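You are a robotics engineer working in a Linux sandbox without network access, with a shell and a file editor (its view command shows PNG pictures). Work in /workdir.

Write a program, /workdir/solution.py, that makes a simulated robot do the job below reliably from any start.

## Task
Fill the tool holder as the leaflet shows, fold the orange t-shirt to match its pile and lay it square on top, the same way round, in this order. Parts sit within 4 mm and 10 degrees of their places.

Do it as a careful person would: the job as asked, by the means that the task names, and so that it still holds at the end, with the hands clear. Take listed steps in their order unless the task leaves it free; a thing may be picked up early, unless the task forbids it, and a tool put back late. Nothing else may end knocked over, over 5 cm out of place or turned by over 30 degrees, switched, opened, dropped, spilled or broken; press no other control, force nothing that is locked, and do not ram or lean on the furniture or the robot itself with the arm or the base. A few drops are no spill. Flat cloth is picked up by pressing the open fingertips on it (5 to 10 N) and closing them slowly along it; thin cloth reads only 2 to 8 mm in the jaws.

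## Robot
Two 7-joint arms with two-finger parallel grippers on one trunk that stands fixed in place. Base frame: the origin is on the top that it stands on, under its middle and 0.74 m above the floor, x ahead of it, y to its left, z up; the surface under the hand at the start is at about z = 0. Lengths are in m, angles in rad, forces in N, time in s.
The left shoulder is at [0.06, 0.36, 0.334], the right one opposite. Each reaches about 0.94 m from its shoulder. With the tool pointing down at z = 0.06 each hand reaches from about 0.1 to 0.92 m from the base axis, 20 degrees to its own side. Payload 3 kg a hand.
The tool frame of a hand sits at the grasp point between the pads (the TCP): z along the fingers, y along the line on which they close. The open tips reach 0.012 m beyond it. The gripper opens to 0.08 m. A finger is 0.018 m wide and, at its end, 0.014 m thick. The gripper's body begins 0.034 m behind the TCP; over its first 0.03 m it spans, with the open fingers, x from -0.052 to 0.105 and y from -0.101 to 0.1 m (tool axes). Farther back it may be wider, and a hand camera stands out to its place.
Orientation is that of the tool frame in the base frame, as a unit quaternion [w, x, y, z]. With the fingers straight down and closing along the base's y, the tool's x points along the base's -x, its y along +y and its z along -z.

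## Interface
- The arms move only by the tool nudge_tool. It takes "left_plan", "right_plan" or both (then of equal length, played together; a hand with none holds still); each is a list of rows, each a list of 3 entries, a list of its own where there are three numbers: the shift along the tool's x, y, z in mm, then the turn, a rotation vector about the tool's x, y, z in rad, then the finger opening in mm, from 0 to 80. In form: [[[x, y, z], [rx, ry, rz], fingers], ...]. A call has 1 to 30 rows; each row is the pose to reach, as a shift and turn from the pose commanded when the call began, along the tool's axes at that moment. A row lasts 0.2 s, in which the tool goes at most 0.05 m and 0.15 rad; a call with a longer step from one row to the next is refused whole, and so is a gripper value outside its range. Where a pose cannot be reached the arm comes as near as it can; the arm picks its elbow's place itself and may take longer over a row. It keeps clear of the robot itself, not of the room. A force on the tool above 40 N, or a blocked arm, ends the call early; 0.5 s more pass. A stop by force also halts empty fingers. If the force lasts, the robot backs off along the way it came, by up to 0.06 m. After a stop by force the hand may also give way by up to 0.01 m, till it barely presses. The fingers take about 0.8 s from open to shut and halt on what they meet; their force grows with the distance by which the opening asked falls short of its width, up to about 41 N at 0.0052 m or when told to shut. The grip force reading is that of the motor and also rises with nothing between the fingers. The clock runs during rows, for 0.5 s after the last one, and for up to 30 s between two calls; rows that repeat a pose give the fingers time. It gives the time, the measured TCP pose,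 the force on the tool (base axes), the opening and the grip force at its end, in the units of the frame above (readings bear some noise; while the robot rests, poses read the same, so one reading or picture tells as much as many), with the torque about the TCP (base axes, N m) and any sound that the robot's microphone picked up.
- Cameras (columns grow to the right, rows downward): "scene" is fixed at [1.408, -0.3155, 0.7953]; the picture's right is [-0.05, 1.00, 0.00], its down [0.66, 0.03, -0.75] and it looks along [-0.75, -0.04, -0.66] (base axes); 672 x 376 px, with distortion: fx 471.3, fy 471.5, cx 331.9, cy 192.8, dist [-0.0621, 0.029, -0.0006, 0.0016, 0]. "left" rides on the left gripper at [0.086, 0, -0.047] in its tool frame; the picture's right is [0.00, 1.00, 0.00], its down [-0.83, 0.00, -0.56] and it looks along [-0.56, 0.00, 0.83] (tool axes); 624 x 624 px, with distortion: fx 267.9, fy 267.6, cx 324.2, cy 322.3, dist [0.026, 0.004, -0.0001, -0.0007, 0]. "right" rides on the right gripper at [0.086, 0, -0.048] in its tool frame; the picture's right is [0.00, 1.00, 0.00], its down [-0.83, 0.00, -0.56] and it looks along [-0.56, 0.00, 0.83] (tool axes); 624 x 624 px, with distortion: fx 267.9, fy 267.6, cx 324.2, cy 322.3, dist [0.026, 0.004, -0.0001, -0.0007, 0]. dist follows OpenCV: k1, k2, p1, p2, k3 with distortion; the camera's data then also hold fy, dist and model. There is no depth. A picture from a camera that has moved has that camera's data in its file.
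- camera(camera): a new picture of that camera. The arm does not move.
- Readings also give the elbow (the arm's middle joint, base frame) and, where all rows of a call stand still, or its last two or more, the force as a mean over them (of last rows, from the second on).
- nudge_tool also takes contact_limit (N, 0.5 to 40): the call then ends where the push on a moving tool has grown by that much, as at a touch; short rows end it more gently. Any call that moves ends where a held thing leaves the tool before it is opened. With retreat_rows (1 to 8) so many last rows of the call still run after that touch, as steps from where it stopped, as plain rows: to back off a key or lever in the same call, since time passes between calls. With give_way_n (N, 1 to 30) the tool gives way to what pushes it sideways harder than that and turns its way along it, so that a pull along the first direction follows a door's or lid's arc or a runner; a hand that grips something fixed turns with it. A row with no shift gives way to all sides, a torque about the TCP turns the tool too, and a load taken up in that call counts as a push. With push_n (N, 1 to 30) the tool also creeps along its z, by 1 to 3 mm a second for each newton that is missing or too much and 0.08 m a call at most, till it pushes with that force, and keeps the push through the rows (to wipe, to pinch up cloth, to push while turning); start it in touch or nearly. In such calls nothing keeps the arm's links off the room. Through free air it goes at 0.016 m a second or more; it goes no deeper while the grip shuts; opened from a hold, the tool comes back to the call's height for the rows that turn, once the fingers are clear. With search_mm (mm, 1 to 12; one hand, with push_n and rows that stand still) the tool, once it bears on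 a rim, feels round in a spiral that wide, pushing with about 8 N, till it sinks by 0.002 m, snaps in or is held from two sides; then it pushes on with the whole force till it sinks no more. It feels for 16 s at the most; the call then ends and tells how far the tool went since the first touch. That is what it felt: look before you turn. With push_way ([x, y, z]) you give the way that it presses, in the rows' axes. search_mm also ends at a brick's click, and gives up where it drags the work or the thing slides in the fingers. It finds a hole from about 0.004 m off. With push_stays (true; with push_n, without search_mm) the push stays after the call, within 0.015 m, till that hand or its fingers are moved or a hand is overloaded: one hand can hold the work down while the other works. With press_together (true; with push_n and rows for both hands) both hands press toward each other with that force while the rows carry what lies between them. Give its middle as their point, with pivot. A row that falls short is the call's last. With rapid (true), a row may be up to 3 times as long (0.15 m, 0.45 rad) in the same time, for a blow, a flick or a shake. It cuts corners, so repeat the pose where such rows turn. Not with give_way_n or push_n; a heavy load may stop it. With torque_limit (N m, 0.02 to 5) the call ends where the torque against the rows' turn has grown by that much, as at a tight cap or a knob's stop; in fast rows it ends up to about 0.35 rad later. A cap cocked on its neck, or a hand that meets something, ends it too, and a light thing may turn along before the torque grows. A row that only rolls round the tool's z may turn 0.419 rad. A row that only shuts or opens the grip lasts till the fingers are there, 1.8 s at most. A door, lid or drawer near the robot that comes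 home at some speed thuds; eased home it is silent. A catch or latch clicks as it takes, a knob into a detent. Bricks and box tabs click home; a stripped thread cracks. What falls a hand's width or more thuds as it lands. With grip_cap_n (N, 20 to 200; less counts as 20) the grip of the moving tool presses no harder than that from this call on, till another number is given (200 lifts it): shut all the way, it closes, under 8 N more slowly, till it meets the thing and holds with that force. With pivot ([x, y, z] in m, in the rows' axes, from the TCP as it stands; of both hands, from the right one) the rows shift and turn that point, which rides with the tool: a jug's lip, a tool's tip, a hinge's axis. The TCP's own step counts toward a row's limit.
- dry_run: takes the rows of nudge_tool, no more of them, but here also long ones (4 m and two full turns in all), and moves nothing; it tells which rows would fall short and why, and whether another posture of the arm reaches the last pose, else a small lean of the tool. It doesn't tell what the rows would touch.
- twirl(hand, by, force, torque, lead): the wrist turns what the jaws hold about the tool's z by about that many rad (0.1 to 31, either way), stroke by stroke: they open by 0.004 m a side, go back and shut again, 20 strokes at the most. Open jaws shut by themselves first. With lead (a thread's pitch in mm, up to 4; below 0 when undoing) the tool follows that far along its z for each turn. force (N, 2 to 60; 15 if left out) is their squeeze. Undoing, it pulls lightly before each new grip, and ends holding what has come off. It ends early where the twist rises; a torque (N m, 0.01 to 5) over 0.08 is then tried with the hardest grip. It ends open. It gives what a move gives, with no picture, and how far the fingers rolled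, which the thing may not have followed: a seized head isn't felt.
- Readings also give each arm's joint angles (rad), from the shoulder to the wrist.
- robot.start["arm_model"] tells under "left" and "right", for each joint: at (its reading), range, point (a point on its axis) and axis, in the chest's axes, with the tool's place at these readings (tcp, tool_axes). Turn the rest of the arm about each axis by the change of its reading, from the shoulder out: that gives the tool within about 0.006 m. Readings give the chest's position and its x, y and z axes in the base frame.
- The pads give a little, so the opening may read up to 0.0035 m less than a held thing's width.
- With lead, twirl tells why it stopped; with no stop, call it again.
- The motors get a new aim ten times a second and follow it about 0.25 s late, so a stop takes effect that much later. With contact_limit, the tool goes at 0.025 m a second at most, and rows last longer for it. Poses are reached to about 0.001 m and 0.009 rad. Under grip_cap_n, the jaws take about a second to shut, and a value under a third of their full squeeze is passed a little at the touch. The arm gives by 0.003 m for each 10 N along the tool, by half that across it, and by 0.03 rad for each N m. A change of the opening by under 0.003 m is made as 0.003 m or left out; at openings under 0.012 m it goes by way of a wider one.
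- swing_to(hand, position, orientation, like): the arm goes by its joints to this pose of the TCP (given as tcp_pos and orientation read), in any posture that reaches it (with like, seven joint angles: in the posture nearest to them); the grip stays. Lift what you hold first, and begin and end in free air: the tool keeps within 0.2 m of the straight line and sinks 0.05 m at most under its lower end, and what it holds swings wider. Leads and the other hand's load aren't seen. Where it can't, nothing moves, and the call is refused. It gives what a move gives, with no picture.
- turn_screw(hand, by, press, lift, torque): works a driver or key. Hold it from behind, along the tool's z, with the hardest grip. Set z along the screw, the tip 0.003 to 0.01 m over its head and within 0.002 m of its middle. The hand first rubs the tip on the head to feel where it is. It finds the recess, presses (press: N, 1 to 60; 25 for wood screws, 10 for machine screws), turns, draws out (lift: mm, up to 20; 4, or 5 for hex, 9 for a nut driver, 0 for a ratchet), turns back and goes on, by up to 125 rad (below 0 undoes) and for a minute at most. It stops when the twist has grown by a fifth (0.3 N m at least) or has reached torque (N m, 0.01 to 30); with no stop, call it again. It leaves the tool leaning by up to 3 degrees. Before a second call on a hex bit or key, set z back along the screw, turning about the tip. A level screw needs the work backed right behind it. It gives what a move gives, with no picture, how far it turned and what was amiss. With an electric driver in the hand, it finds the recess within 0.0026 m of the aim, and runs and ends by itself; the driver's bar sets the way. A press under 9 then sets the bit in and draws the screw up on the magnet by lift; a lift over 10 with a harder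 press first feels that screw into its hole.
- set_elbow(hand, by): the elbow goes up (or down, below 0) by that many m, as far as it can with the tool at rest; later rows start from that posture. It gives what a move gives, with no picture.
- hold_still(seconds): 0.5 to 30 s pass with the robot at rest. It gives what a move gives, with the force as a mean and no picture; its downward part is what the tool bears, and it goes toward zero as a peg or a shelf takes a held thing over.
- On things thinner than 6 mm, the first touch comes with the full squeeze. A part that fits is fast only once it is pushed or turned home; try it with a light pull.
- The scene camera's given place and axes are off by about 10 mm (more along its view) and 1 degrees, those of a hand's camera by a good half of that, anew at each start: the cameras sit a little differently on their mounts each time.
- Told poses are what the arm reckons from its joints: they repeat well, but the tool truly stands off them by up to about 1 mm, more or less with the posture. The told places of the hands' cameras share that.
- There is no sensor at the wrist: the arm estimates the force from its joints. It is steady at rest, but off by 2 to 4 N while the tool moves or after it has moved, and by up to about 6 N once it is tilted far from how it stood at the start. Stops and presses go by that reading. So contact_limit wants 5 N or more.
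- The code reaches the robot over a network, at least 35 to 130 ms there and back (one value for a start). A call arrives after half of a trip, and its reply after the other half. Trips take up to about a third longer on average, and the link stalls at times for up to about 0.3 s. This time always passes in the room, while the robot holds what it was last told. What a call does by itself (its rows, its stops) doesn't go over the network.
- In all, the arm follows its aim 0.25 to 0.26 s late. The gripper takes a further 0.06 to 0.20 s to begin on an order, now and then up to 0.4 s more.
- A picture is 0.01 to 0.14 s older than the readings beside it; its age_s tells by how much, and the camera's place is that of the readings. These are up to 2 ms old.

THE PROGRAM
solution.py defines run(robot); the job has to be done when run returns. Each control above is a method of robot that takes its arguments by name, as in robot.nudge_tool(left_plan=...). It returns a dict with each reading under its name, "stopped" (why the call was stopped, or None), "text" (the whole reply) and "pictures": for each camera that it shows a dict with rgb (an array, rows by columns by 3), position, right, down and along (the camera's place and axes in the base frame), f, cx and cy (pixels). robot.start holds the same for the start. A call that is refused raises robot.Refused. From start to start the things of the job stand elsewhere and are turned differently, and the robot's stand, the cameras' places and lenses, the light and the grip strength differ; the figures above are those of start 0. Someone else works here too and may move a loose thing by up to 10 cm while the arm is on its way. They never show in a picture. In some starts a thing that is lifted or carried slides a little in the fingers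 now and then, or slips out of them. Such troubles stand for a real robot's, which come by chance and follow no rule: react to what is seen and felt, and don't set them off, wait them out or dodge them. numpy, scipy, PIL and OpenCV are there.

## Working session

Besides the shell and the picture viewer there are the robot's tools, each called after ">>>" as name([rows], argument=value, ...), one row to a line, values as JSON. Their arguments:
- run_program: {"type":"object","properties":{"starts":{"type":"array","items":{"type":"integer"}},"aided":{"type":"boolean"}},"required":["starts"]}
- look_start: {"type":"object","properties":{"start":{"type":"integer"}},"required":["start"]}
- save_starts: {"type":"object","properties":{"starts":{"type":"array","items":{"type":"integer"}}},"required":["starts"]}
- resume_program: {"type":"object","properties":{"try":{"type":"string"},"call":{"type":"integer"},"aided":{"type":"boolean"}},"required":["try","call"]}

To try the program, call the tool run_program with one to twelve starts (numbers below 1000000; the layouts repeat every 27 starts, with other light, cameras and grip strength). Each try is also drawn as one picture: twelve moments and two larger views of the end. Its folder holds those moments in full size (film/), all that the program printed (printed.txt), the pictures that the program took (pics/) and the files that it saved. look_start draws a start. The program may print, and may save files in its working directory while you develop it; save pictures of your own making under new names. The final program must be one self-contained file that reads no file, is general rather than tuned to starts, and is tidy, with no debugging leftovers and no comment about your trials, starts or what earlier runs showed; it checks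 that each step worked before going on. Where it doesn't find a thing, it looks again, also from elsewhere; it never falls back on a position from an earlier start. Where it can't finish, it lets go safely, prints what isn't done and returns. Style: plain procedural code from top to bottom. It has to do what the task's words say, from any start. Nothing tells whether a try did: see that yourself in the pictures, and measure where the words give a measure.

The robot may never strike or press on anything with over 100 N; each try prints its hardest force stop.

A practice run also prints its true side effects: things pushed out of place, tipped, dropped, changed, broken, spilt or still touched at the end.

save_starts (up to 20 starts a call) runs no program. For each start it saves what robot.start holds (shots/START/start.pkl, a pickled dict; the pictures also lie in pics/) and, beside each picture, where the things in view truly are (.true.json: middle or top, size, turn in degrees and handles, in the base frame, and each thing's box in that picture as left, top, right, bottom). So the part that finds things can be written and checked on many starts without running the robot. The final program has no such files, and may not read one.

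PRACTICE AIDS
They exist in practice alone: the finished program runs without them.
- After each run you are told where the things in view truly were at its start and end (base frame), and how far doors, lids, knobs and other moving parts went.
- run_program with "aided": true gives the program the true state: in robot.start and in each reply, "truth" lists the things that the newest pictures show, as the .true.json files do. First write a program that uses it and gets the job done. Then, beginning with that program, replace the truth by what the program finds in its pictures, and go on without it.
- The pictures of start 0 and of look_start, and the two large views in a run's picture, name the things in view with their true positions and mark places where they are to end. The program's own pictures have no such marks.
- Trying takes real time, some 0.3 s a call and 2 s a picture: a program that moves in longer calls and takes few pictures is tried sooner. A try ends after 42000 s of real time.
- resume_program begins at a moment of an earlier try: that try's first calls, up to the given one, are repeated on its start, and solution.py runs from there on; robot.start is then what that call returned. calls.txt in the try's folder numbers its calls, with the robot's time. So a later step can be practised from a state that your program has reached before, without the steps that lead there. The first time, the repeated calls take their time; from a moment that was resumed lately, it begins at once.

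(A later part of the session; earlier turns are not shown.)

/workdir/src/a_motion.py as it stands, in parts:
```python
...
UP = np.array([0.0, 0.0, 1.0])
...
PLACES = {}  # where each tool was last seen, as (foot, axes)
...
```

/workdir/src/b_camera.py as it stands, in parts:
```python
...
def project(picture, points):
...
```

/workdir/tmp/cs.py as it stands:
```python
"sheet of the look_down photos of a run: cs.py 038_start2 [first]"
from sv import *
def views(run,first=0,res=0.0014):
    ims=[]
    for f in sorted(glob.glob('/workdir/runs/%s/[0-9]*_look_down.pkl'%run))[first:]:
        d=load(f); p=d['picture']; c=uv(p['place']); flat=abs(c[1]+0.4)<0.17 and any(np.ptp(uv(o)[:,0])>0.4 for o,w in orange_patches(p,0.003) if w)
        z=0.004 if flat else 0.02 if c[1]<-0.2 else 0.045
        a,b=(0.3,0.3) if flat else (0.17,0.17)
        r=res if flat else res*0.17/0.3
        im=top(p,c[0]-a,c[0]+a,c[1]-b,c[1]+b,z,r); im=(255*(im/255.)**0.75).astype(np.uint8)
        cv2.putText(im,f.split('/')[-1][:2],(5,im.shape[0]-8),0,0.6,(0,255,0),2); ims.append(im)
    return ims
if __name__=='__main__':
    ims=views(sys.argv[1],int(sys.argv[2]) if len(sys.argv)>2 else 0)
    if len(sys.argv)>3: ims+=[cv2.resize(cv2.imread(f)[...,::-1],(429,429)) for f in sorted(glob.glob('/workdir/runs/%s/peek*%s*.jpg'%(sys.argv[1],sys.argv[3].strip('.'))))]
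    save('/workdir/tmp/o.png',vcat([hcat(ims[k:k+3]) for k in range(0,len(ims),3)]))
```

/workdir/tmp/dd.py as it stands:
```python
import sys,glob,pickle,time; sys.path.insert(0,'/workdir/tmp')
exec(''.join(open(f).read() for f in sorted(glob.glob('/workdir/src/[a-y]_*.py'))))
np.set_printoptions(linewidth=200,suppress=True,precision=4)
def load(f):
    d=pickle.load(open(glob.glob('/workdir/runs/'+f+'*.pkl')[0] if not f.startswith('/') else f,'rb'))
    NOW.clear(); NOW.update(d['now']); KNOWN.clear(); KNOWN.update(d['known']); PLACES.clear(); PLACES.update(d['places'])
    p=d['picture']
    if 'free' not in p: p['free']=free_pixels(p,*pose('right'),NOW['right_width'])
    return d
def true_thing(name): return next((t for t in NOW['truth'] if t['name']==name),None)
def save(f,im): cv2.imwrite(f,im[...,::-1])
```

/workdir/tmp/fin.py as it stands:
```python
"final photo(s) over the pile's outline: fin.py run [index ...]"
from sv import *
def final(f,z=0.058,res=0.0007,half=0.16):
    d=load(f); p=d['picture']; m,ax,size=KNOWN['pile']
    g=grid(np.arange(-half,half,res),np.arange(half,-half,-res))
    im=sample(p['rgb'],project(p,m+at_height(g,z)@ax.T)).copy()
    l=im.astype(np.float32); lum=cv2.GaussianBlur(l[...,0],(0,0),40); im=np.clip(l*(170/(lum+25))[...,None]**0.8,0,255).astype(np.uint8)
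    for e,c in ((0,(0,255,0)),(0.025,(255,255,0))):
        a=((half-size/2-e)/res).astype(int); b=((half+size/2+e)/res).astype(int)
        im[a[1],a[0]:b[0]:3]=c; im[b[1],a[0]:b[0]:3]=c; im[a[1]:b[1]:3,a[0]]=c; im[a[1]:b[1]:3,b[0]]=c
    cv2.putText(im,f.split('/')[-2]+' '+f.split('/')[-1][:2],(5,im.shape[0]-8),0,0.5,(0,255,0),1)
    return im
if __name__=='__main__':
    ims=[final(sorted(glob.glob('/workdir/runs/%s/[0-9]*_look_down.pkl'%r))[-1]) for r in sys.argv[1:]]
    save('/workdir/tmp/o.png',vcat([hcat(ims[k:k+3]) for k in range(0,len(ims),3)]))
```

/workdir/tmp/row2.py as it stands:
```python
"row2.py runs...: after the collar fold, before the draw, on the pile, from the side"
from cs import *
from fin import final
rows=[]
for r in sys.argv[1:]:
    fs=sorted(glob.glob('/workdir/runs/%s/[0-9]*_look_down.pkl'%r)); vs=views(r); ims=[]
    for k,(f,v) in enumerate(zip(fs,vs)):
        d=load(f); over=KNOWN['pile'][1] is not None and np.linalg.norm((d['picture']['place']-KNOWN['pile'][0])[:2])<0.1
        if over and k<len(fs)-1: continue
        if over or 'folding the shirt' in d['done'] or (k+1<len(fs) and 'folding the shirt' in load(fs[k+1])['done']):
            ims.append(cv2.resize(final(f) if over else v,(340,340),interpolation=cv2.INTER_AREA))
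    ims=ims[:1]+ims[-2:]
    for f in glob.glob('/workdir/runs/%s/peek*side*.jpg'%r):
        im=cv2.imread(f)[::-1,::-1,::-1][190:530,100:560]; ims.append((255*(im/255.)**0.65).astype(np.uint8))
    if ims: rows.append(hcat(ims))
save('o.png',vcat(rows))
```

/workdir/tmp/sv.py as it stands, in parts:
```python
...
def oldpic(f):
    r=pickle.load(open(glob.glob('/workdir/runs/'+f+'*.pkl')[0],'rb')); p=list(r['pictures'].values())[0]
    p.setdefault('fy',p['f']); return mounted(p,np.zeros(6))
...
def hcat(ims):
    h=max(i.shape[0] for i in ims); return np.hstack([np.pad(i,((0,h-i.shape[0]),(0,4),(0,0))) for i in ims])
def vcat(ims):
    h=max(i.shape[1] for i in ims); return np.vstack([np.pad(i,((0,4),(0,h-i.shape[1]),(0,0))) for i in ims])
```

```bash
cd /workdir; for r in runs/060_*; do echo == $r; grep -h "VAR\|right landing\|   landing\|on pile\|Stopped\|filled\|   q \|stroked\|left the tool" $r/log.txt | cut -c1-200; grep -h pinched $r/log.txt | tail -n +4 | cut -c1-200; grep -h "stroke {'right'" $r/log.txt; done
```

```text
== runs/060_start54
VAR 0 {'bow': 0.7, 'bite': 0.052}
   right landing [16  5 16] [0.007 0.02  0.044 0.005] [ 1.465  0.47   0.008  2.299 -0.396  0.089  0.804]
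   landing 0.012238126861560783 0.012238126861560783
   q [1.421, 0.447, -0.005, 2.354, -0.307, 0.054, 0.67]
   stroked 476.6 | l [ 0.489 -0.094  0.185] F[-0.3, -1.8, 1.6] w0.0748 | r [0.221 0.059 0.133] F[0.6, -0.4, -1.1] w0.0748
   on pile 0.76 [-0.002 -0.008  0.   ] 1 [0.238 0.212] 0.017
The holder is filled and the shirt lies folded on its pile.
   pinched 463.3 | l [ 0.373 -0.253  0.022] F[1.7, -0.6, 2.3] w0.0078 | r [ 0.217 -0.274  0.021] F[-1.9, 0.7, 3.9] w0.0086
   stroke {'right': 0.04}
== runs/060_start55
   stop 230.8 swing_to {} stopped (right hand): the held thing left the tool; the commanded pose is now the measured one [ 0.781 -0.29   0.065]
VAR 1 {'bow': 0.5, 'bite': 0.052}
   right landing [ 8 12  0] [ 0.005  0.014  0.035 -0.002] [ 1.143  0.465  0.393  2.316 -0.094  0.245  0.859]
   landing 0 0.0
   q [1.274, 0.391, 0.255, 2.407, 0.234, 0.215, 0.56]
   stroked 521.3 | l [ 0.397 -0.136  0.184] F[0.4, 0.9, 1.3] w0.0748 | r [0.167 0.069 0.134] F[-1.8, 0.3, -0.4] w0.0754
   on pile 0.74 [0.    0.004 0.   ] 0 [0.238 0.216] 0.011
The holder is filled and the shirt lies folded on its pile.
   pinched 503.1 | l [ 0.244 -0.285  0.022] F[0.8, 2.8, 5.4] w0.0087 | r [ 0.09  -0.269  0.021] F[-1.4, 0.8, 3.8] w0.0087
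   stroke {'right': 0.04}
== runs/060_start58
VAR 4 {'bow': 0.7, 'bite': 0.052}
   right landing [24 12  0] [ 0.    -0.     0.036  0.015] [ 1.154  0.488  0.382  2.262 -0.036  0.293  0.693]
   landing 0 0.0
   q [1.234, 0.417, 0.274, 2.344, 0.234, 0.272, 0.431]
   stroked 541.4 | l [ 0.38  -0.168  0.184] F[-2.9, -0.9, 2.3] w0.0755 | r [0.183 0.075 0.136] F[0.7, 0.7, -2.7] w0.0748
   on pile 0.8 [-0.008  0.008  0.   ] -3 [0.236 0.21 ] 0.016
The holder is filled and the shirt lies folded on its pile.
   pinched 527.2 | l [ 0.202 -0.289  0.022] F[-0.3, 1.0, 4.0] w0.0071 | r [ 0.052 -0.246  0.02 ] F[1.0, 1.0, 3.7] w0.0089
   stroke {'right': 0.04}
== runs/060_start59
VAR 5 {'bow': 0.5, 'bite': 0.052}
   right landing [16 12  0] [0.003 0.002 0.038 0.008] [ 1.157  0.485  0.386  2.271 -0.06   0.281  0.753]
   landing 0 0.0
   q [1.197, 0.424, 0.312, 2.356, 0.129, 0.248, 0.564]
   stroked 493.3 | l [ 0.395 -0.144  0.184] F[0.5, 0.2, 0.2] w0.0753 | r [0.178 0.077 0.133] F[0.5, -0.3, -1.0] w0.0748
   on pile 0.86 [-0.003  0.01   0.   ] -3 [0.235 0.216] 0.01
The holder is filled and the shirt lies folded on its pile.
   pinched 475.4 | l [ 0.233 -0.282  0.022] F[0.5, 2.8, 1.9] w0.0073 | r [ 0.08  -0.256  0.021] F[-1.8, 0.9, 3.7] w0.0086
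   stroke {'right': 0.04}
== runs/060_start60
VAR 6 {'bow': 0.7, 'bite': 0.052}
   right landing [ 8 12 -8] [0.048 0.037 0.011 0.006] [1.018 0.393 0.499 2.391 0.139 0.458 0.248]
   landing 0.016783732434437426 0.016783732434437426
   q [0.949, 0.365, 0.497, 2.435, 0.166, 0.457, 0.157]
   stroked 540.8 | l [ 0.428 -0.076  0.185] F[0.3, 0.9, -1.1] w0.0751 | r [0.136 0.03  0.133] F[-2.3, 2.1, -0.8] w0.0751
   on pile 0.83 [-0.004 -0.01   0.   ] -2 [0.238 0.208] 0.018
The holder is filled and the shirt lies folded on its pile.
   pinched 527.1 | l [ 0.337 -0.252  0.022] F[1.4, 1.3, 1.5] w0.0079 | r [ 0.189 -0.298  0.021] F[-1.9, 2.1, 3.2] w0.0088
   stroke {'right': 0.04}
== runs/060_start63
VAR 9 {'bow': 0.5, 'bite': 0.052}
   right landing [ 8 12 -8] [0.057 0.048 0.002 0.005] [0.968 0.375 0.532 2.425 0.121 0.465 0.185]
   landing 0.009049537164432936 0.009049537164432936
   q [0.881, 0.353, 0.539, 2.461, 0.126, 0.468, 0.099]
   stroked 548.2 | l [ 0.426 -0.072  0.185] F[0.8, -0.6, -1.1] w0.0756 | r [0.133 0.016 0.134] F[-0.6, 0.3, -1.6] w0.0756
   on pile 0.82 [-0.006 -0.002  0.   ] -3 [0.235 0.209] 0.014
The holder is filled and the shirt lies folded on its pile.
   pinched 530.1 | l [ 0.351 -0.262  0.022] F[1.0, -0.3, 2.1] w0.0073 | r [ 0.209 -0.319  0.021] F[-4.0, 1.5, 5.1] w0.008
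   stroke {'right': 0.04}
== runs/060_start66
VAR 12 {'bow': 0.7, 'bite': 0.052}
   right landing [16 12  8] [0.003 0.012 0.038 0.01 ] [ 1.201  0.487  0.302  2.288 -0.117  0.166  0.6  ]
   landing 0.006681083853629061 0.006681083853629061
   q [1.147, 0.449, 0.307, 2.354, 0.023, 0.143, 0.424]
   stroked 492.7 | l [ 0.456 -0.109  0.185] F[-0.6, 1.6, 0.8] w0.0749 | r [0.206 0.068 0.134] F[-1.3, 0.3, -1.0] w0.0754
   on pile 0.78 [-0.002 -0.004  0.   ] 1 [0.233 0.209] 0.018
The holder is filled and the shirt lies folded on its pile.
   pinched 479.0 | l [ 0.323 -0.267  0.022] F[-0.1, 2.3, 2.8] w0.0083 | r [ 0.173 -0.268  0.021] F[0.2, 1.6, 1.9] w0.0077
   stroke {'right': 0.04}
== runs/060_start71
VAR 17 {'bow': 0.5, 'bite': 0.052}
   right landing [24  5  8] [-0.001  0.008  0.031  0.011] [ 1.302  0.45   0.183  2.283 -0.349  0.265  0.955]
   landing 0 0.0
   q [1.323, 0.405, 0.113, 2.37, -0.215, 0.211, 0.796]
   stroked 515.5 | l [ 0.394 -0.189  0.183] F[-2.5, 1.0, -1.6] w0.0748 | r [0.202 0.048 0.133] F[1.6, 2.1, -0.3] w0.075
   on pile 0.79 [-0.007  0.011  0.   ] -4 [0.235 0.208] 0.016
The holder is filled and the shirt lies folded on its pile.
   pinched 502.1 | l [ 0.227 -0.314  0.022] F[-0.5, 0.9, -1.1] w0.0084 | r [ 0.08  -0.274  0.021] F[-0.5, 2.9, 5.6] w0.0076
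   stroke {'right': 0.04}
== runs/060_start72
VAR 18 {'bow': 0.7, 'bite': 0.052}
   right landing [24 20  0] [0.005 0.011 0.042 0.011] [1.045 0.538 0.519 2.277 0.125 0.176 0.514]
   landing 0.00085168765191726 0.00085168765191726
   q [1.14, 0.456, 0.415, 2.337, 0.501, 0.192, 0.176]
   stroked 490.7 | l [ 0.372 -0.146  0.185] F[-0.4, 0.3, 1.4] w0.0751 | r [0.176 0.094 0.135] F[-0.5, 0.1, -2.0] w0.0751
   on pile 0.8 [-0.008  0.008  0.   ] -3 [0.238 0.209] 0.016
The holder is filled and the shirt lies folded on its pile.
   pinched 477.0 | l [ 0.204 -0.27   0.022] F[2.0, 1.5, 5.5] w0.0079 | r [ 0.056 -0.225  0.021] F[-1.2, 1.2, 3.0] w0.0079
   stroke {'right': 0.04}
== runs/060_start92
VAR 11 {'bow': 0.5, 'bite': 0.052}
   right landing [24 12  8] [0.002 0.006 0.038 0.002] [ 1.244  0.493  0.282  2.273 -0.185  0.164  0.748]
   landing 0.005626012845111439 0.005626012845111439
   q [1.244, 0.45, 0.244, 2.344, 0.014, 0.14, 0.536]
   stroked 495.2 | l [ 0.416 -0.141  0.183] F[-0.9, 1.1, -0.4] w0.0755 | r [0.198 0.081 0.132] F[1.5, -1.4, -0.5] w0.0747
   on pile 0.84 [-0.004  0.004  0.   ] -4 [0.235 0.206] 0.013
The holder is filled and the shirt lies folded on its pile.
   pinched 476.9 | l [ 0.255 -0.271  0.022] F[1.1, 1.6, 2.0] w0.0075 | r [ 0.1   -0.246  0.021] F[-0.4, 0.7, -0.1] w0.0073
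   stroke {'right': 0.04}
```

```bash
cd /workdir/tmp; python3 row2.py 060_start72 060_start92 060_start58 060_start54 060_start59; cp o.png o2.png; python3 row2.py 060_start55 060_start60 060_start63 060_start71 060_start66
```

```text
(no output)
```

View /workdir/tmp/o2.png

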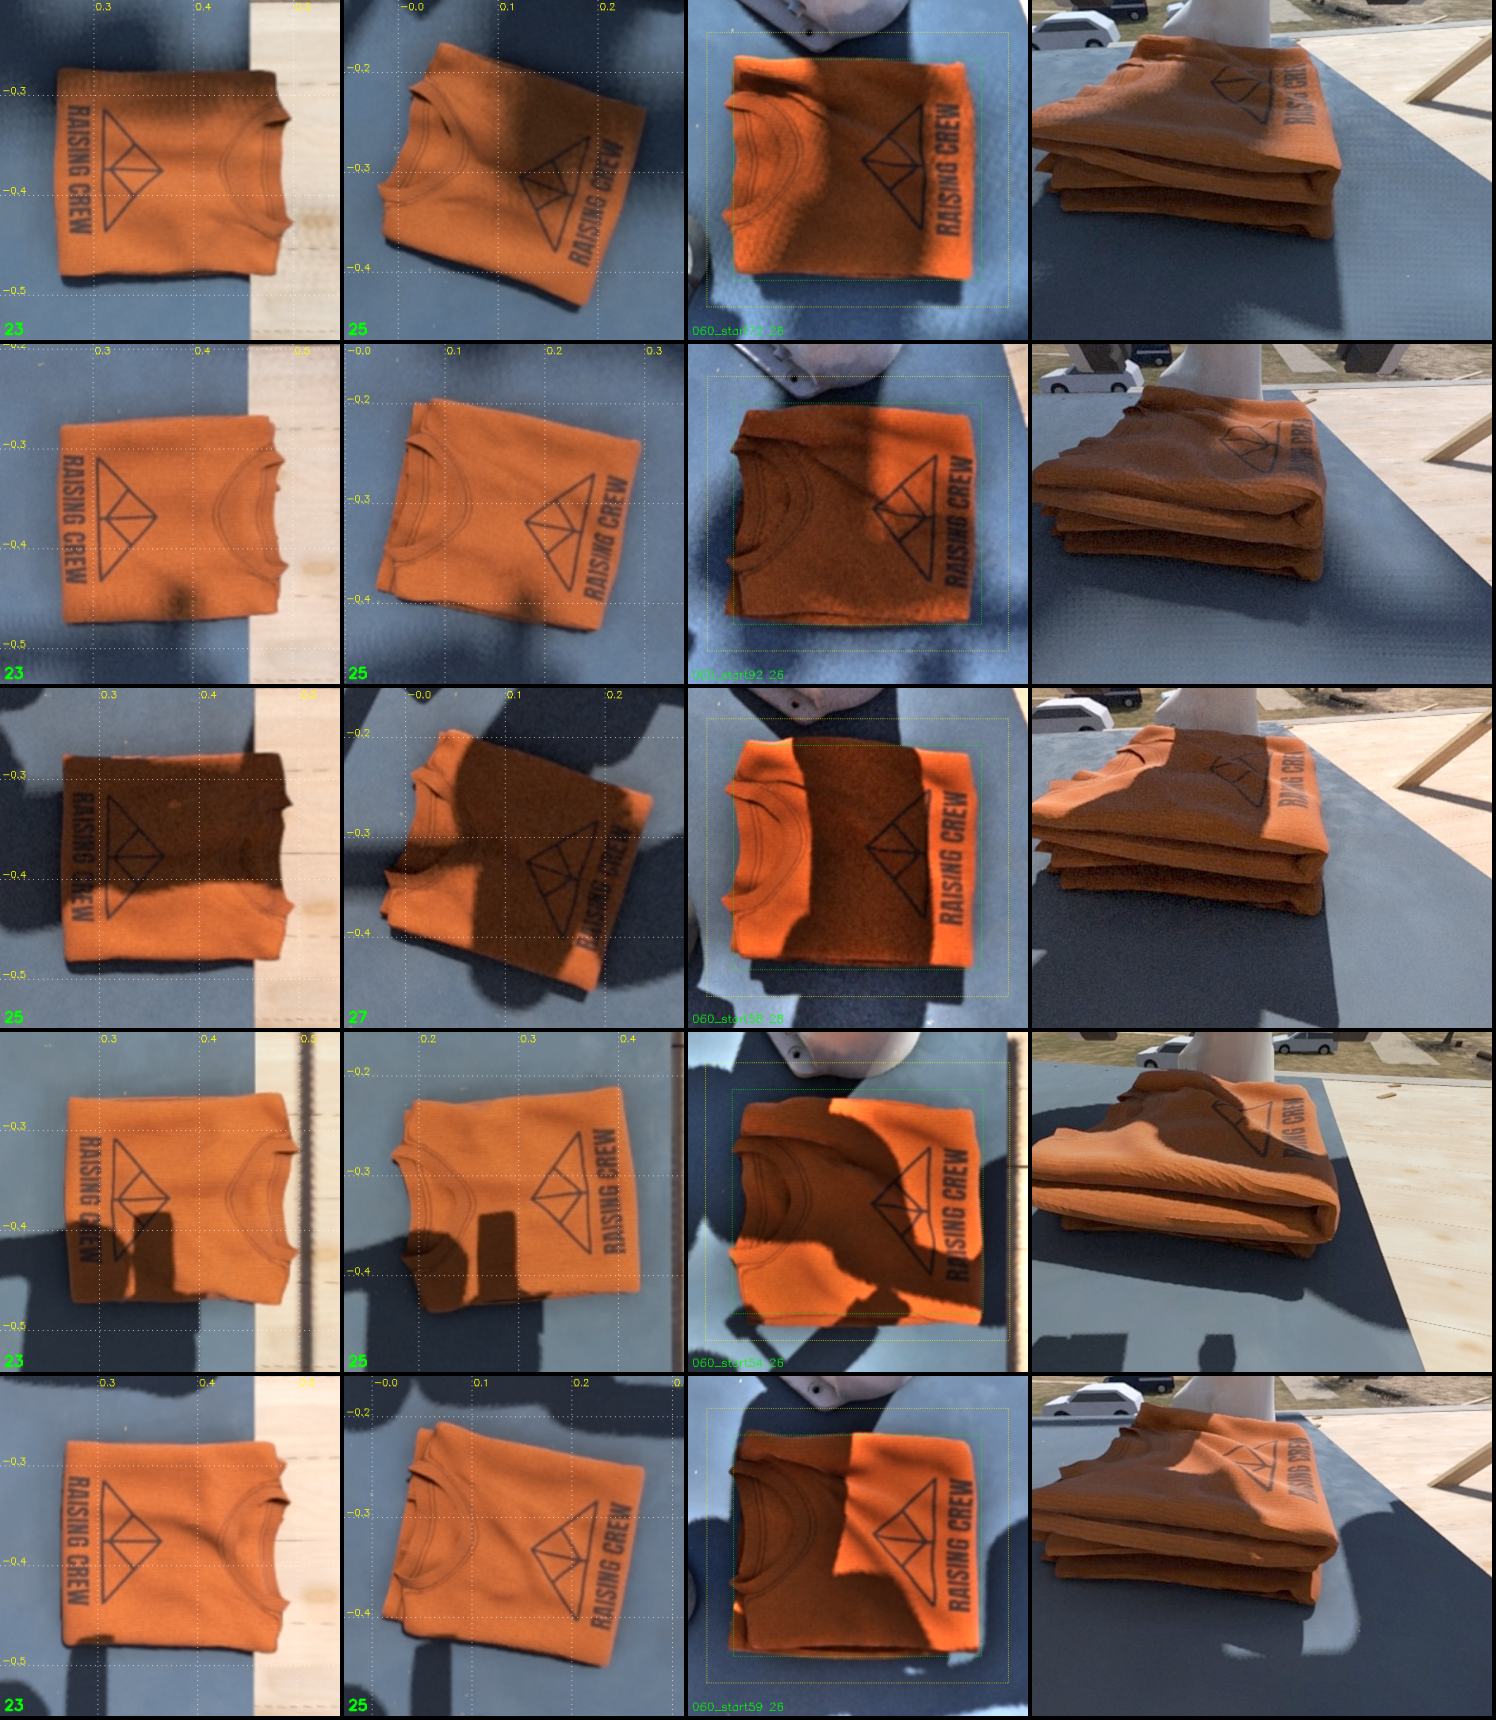

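View /workdir/tmp/o.png

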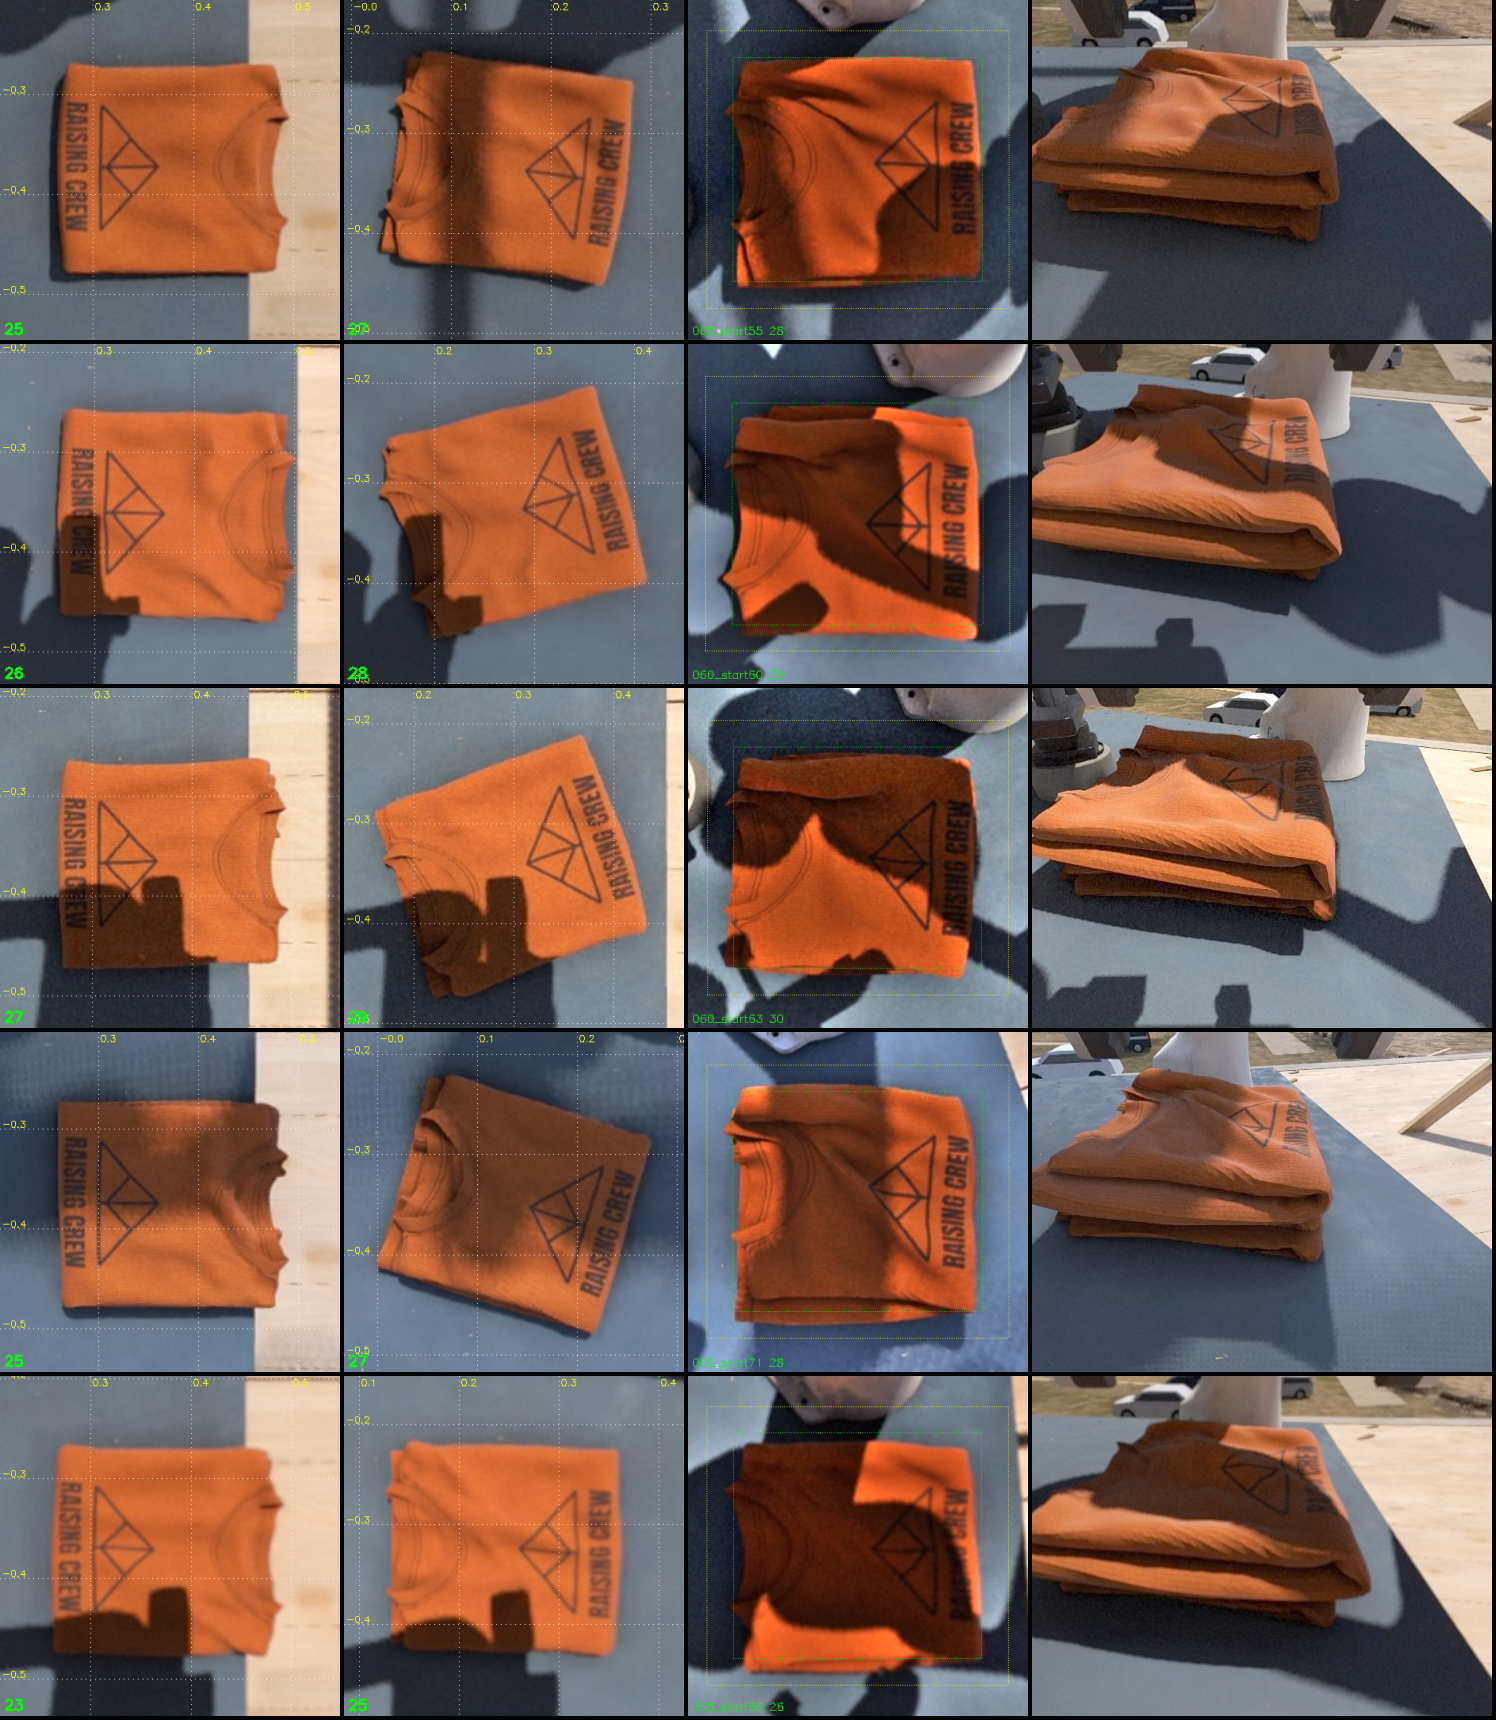

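```bash
cd /workdir/tmp; python3 - <<'E'
from sv import *
ims=[]
for r in (63,55,60,71,66,72):
    f=glob.glob('/workdir/runs/060_start%d/peek*side*.jpg'%r)[0]
    im=cv2.imread(f)[::-1,::-1,::-1][195:425,90:430]; im=cv2.resize(im,None,fx=1.9,fy=1.9,interpolation=cv2.INTER_CUBIC)
    im=(255*(im/255.)**0.6).astype(np.uint8).copy(); cv2.putText(im,str(r),(5,20),0,0.7,(0,255,0),2); ims.append(im)
save('o.png',vcat([hcat(ims[:3]),hcat(ims[3:])]))
E
```

```text
(no output)
```

View /workdir/tmp/o.png

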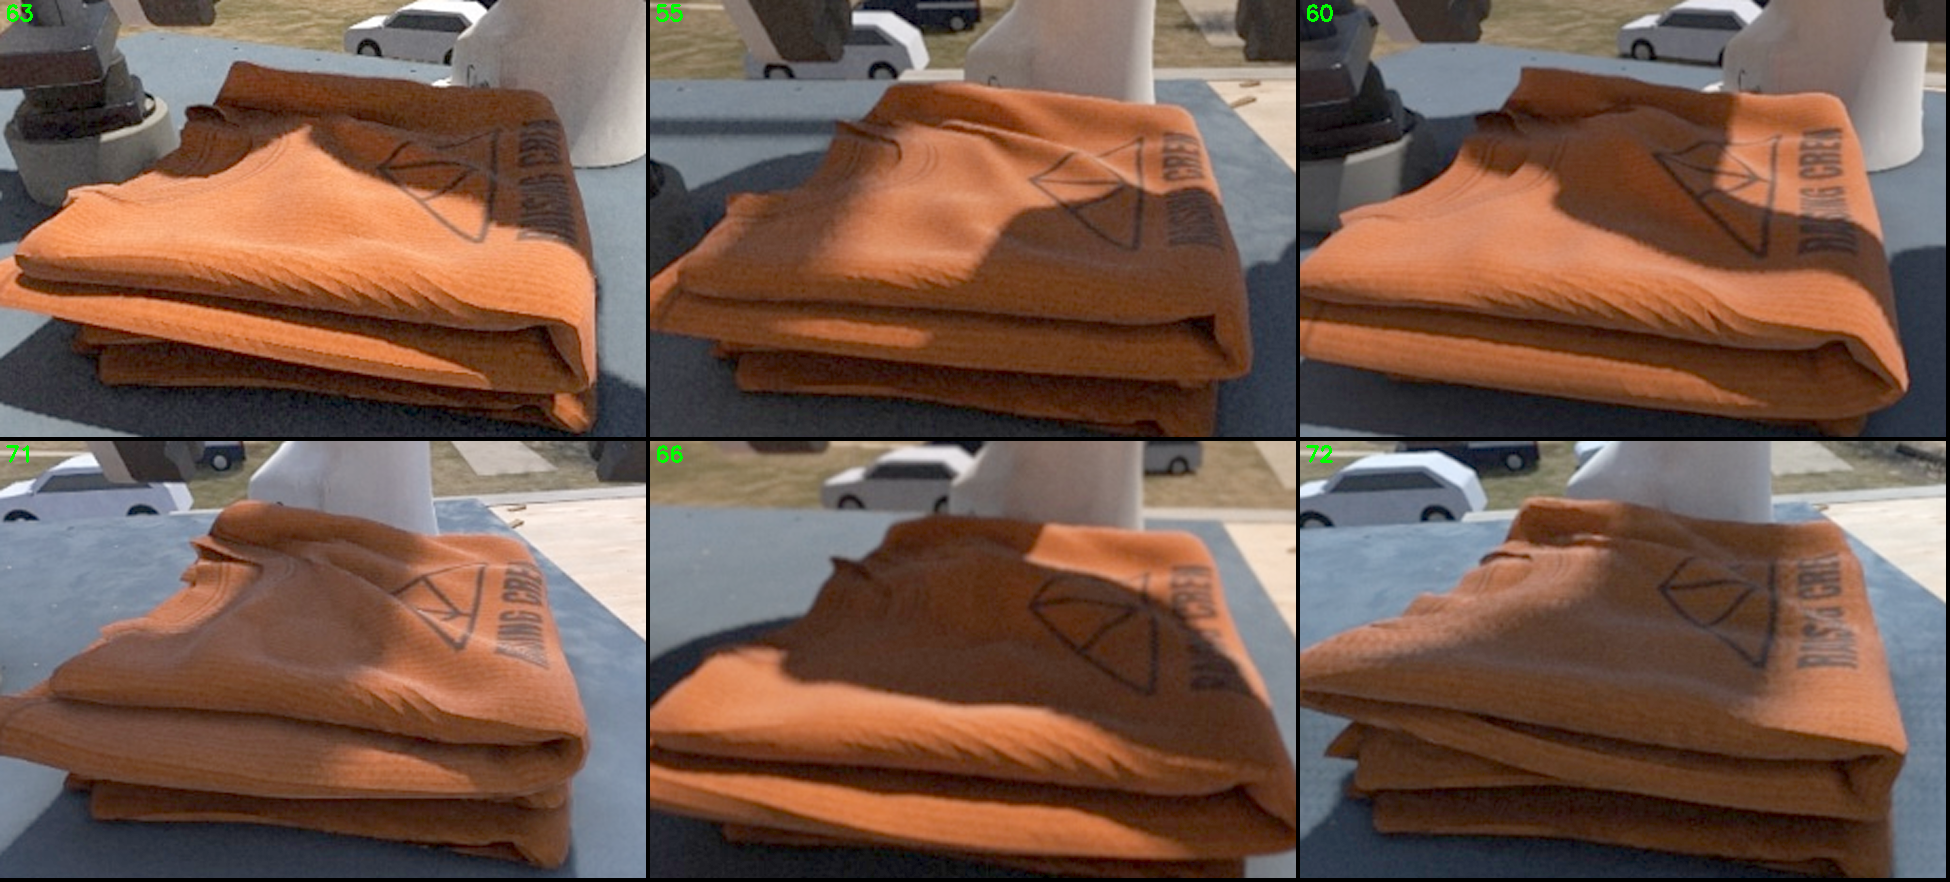

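```bash
cd /workdir/tmp; ls ../shots | tr '\n' ' '; python3 - <<'E'
from sv import *
import json
ims=[]
for k in range(27):
    fs=glob.glob('/workdir/shots/%d/start.pkl'%k)
    if not fs: continue
    p=pickle.load(open(fs[0],'rb'))['pictures']['scene']
    tj=glob.glob('/workdir/shots/%d/pics/*scene*.true.json'%k)
    t=json.load(open(tj[0])); t=t if isinstance(t,list) else t.get('things',t)
    b=[x for x in t if 'leaflet' in x['name']]
    l,tp,r,bt=[int(v) for v in b[0]['box']] if b else (150,60,340,230)
    im=p['rgb'][max(tp-4,0):bt+4,max(l-4,0):r+4]
    im=cv2.resize(im,(280,260),interpolation=cv2.INTER_CUBIC).copy(); cv2.putText(im,str(k),(3,16),0,0.55,(0,255,0),2); ims.append(im)
save('o.png',vcat([hcat(ims[k:k+7]) for k in range(0,len(ims),7)]))
E
```

```text
0 1 10 11 12 13 14 15 16 17 18 19 2 20 21 22 23 24 25 26 27 28 29 3 30 31 32 33 34 35 36 37 38 39 4 5 6 7 8 9 
```

View /workdir/tmp/o.png

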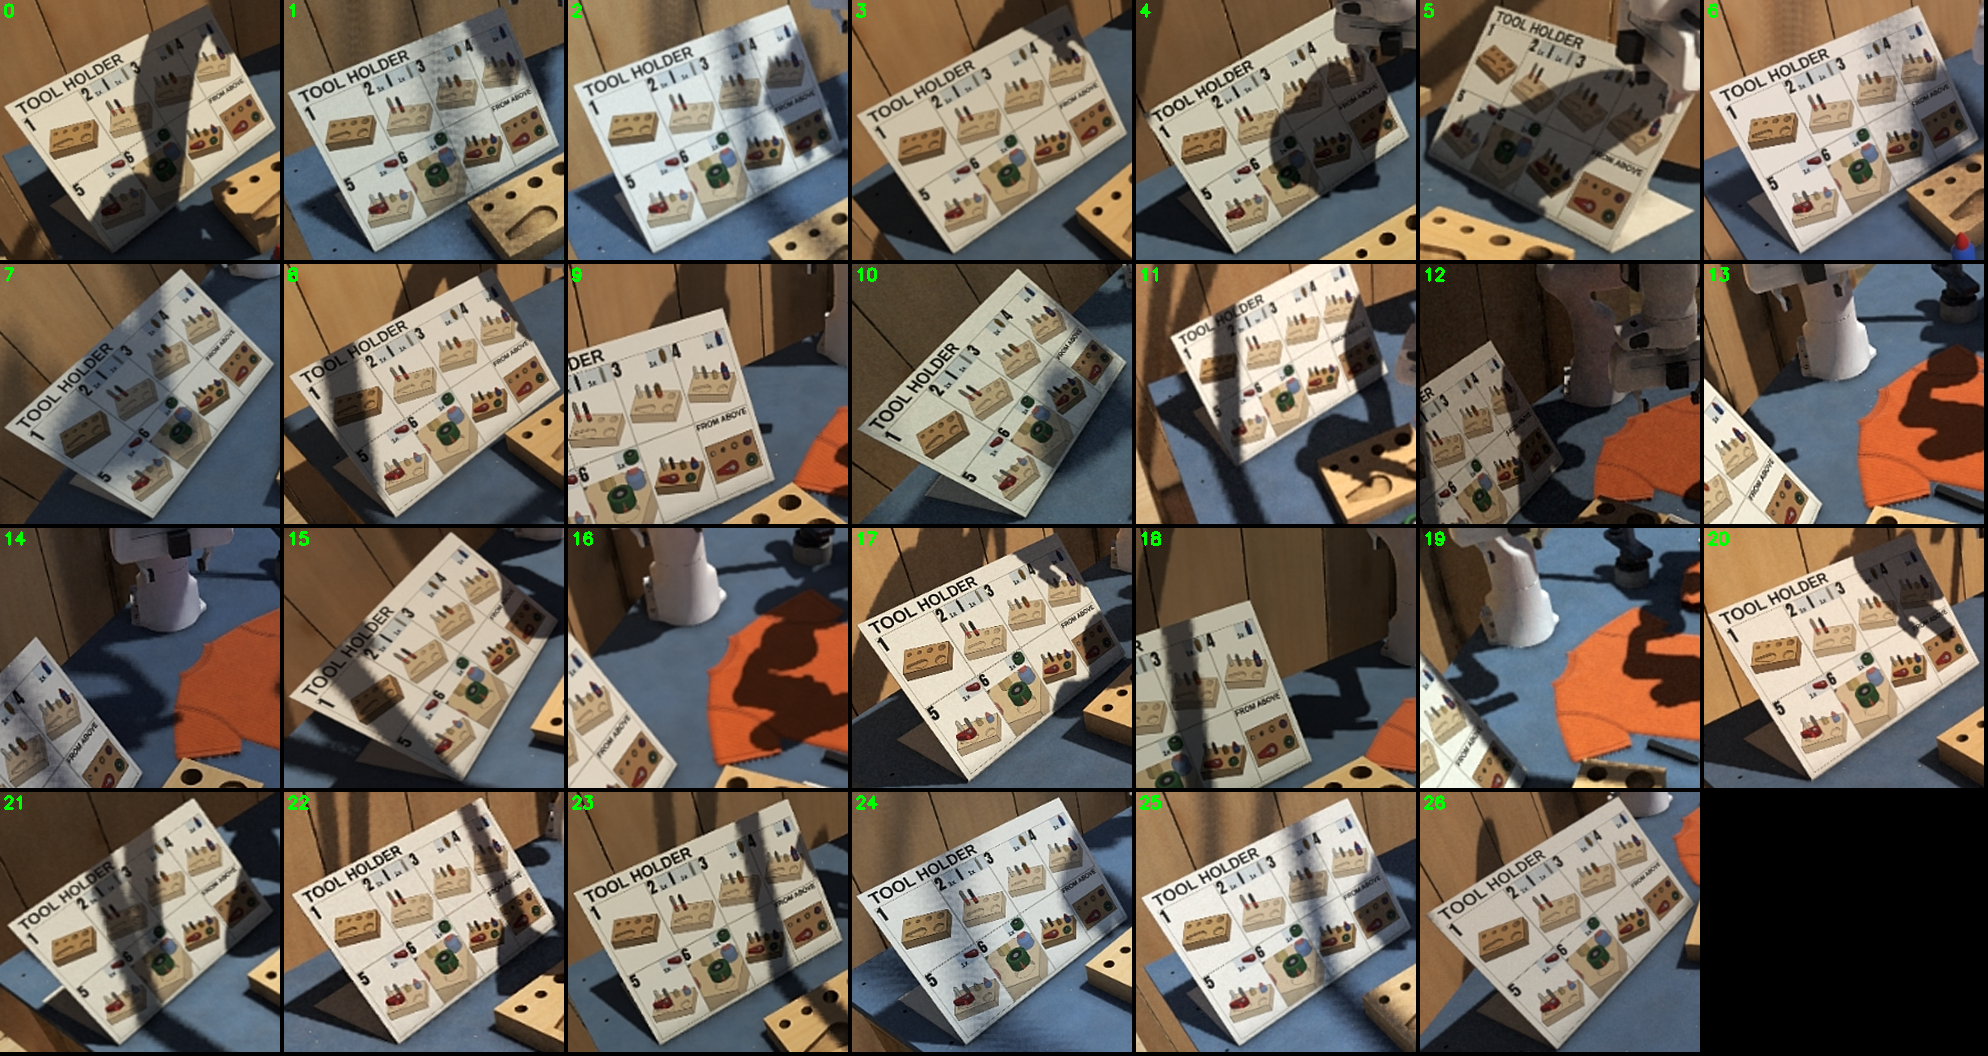

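```bash
cd /workdir/tmp; python3 - <<'E'
from sv import *
ims=[]
for r in (72,92,58,54,59,55):
    for f in sorted(glob.glob('/workdir/runs/060_start%d/[0-9]*_pick_up.pkl'%r))[-1:]:
        d=load(f); p=d['picture']; foot=PLACES['pocket tape'][0]
        x,y=project(p,foot+0.025*UP).astype(int); im=p['rgb'][max(y-80,0):y+80,x-80:x+80]
        ims.append((255*(cv2.resize(im,(300,300),interpolation=cv2.INTER_CUBIC)/255.)**0.6).astype(np.uint8))
big=[]
for r in (72,59,63):
    fs=sorted(glob.glob('/workdir/runs/060_start%d/0[1-3]_find_holder.pkl'%r)); big.append(pickle.load(open(fs[1],'rb'))['picture']['rgb'])
big=[(255*(cv2.resize(b[:530],(604,513))/255.)**0.7).astype(np.uint8) for b in big]
save('o.png',vcat([hcat(ims),hcat(big)]))
E
ls ../runs | head -8; ls ../runs/00[1-4]*/ | head -40
```

```text
002_start1
004_start0
005_start2
006_start2
007_start2
008_start2
009_start2
010_start2
../runs/002_start1/:
pics

../runs/004_start0/:
calls.txt
film
film.png
holder.pkl
leaf1.pkl
pics
pile.pkl
printed.txt
scene.pkl
shirt.pkl
solution.py
```

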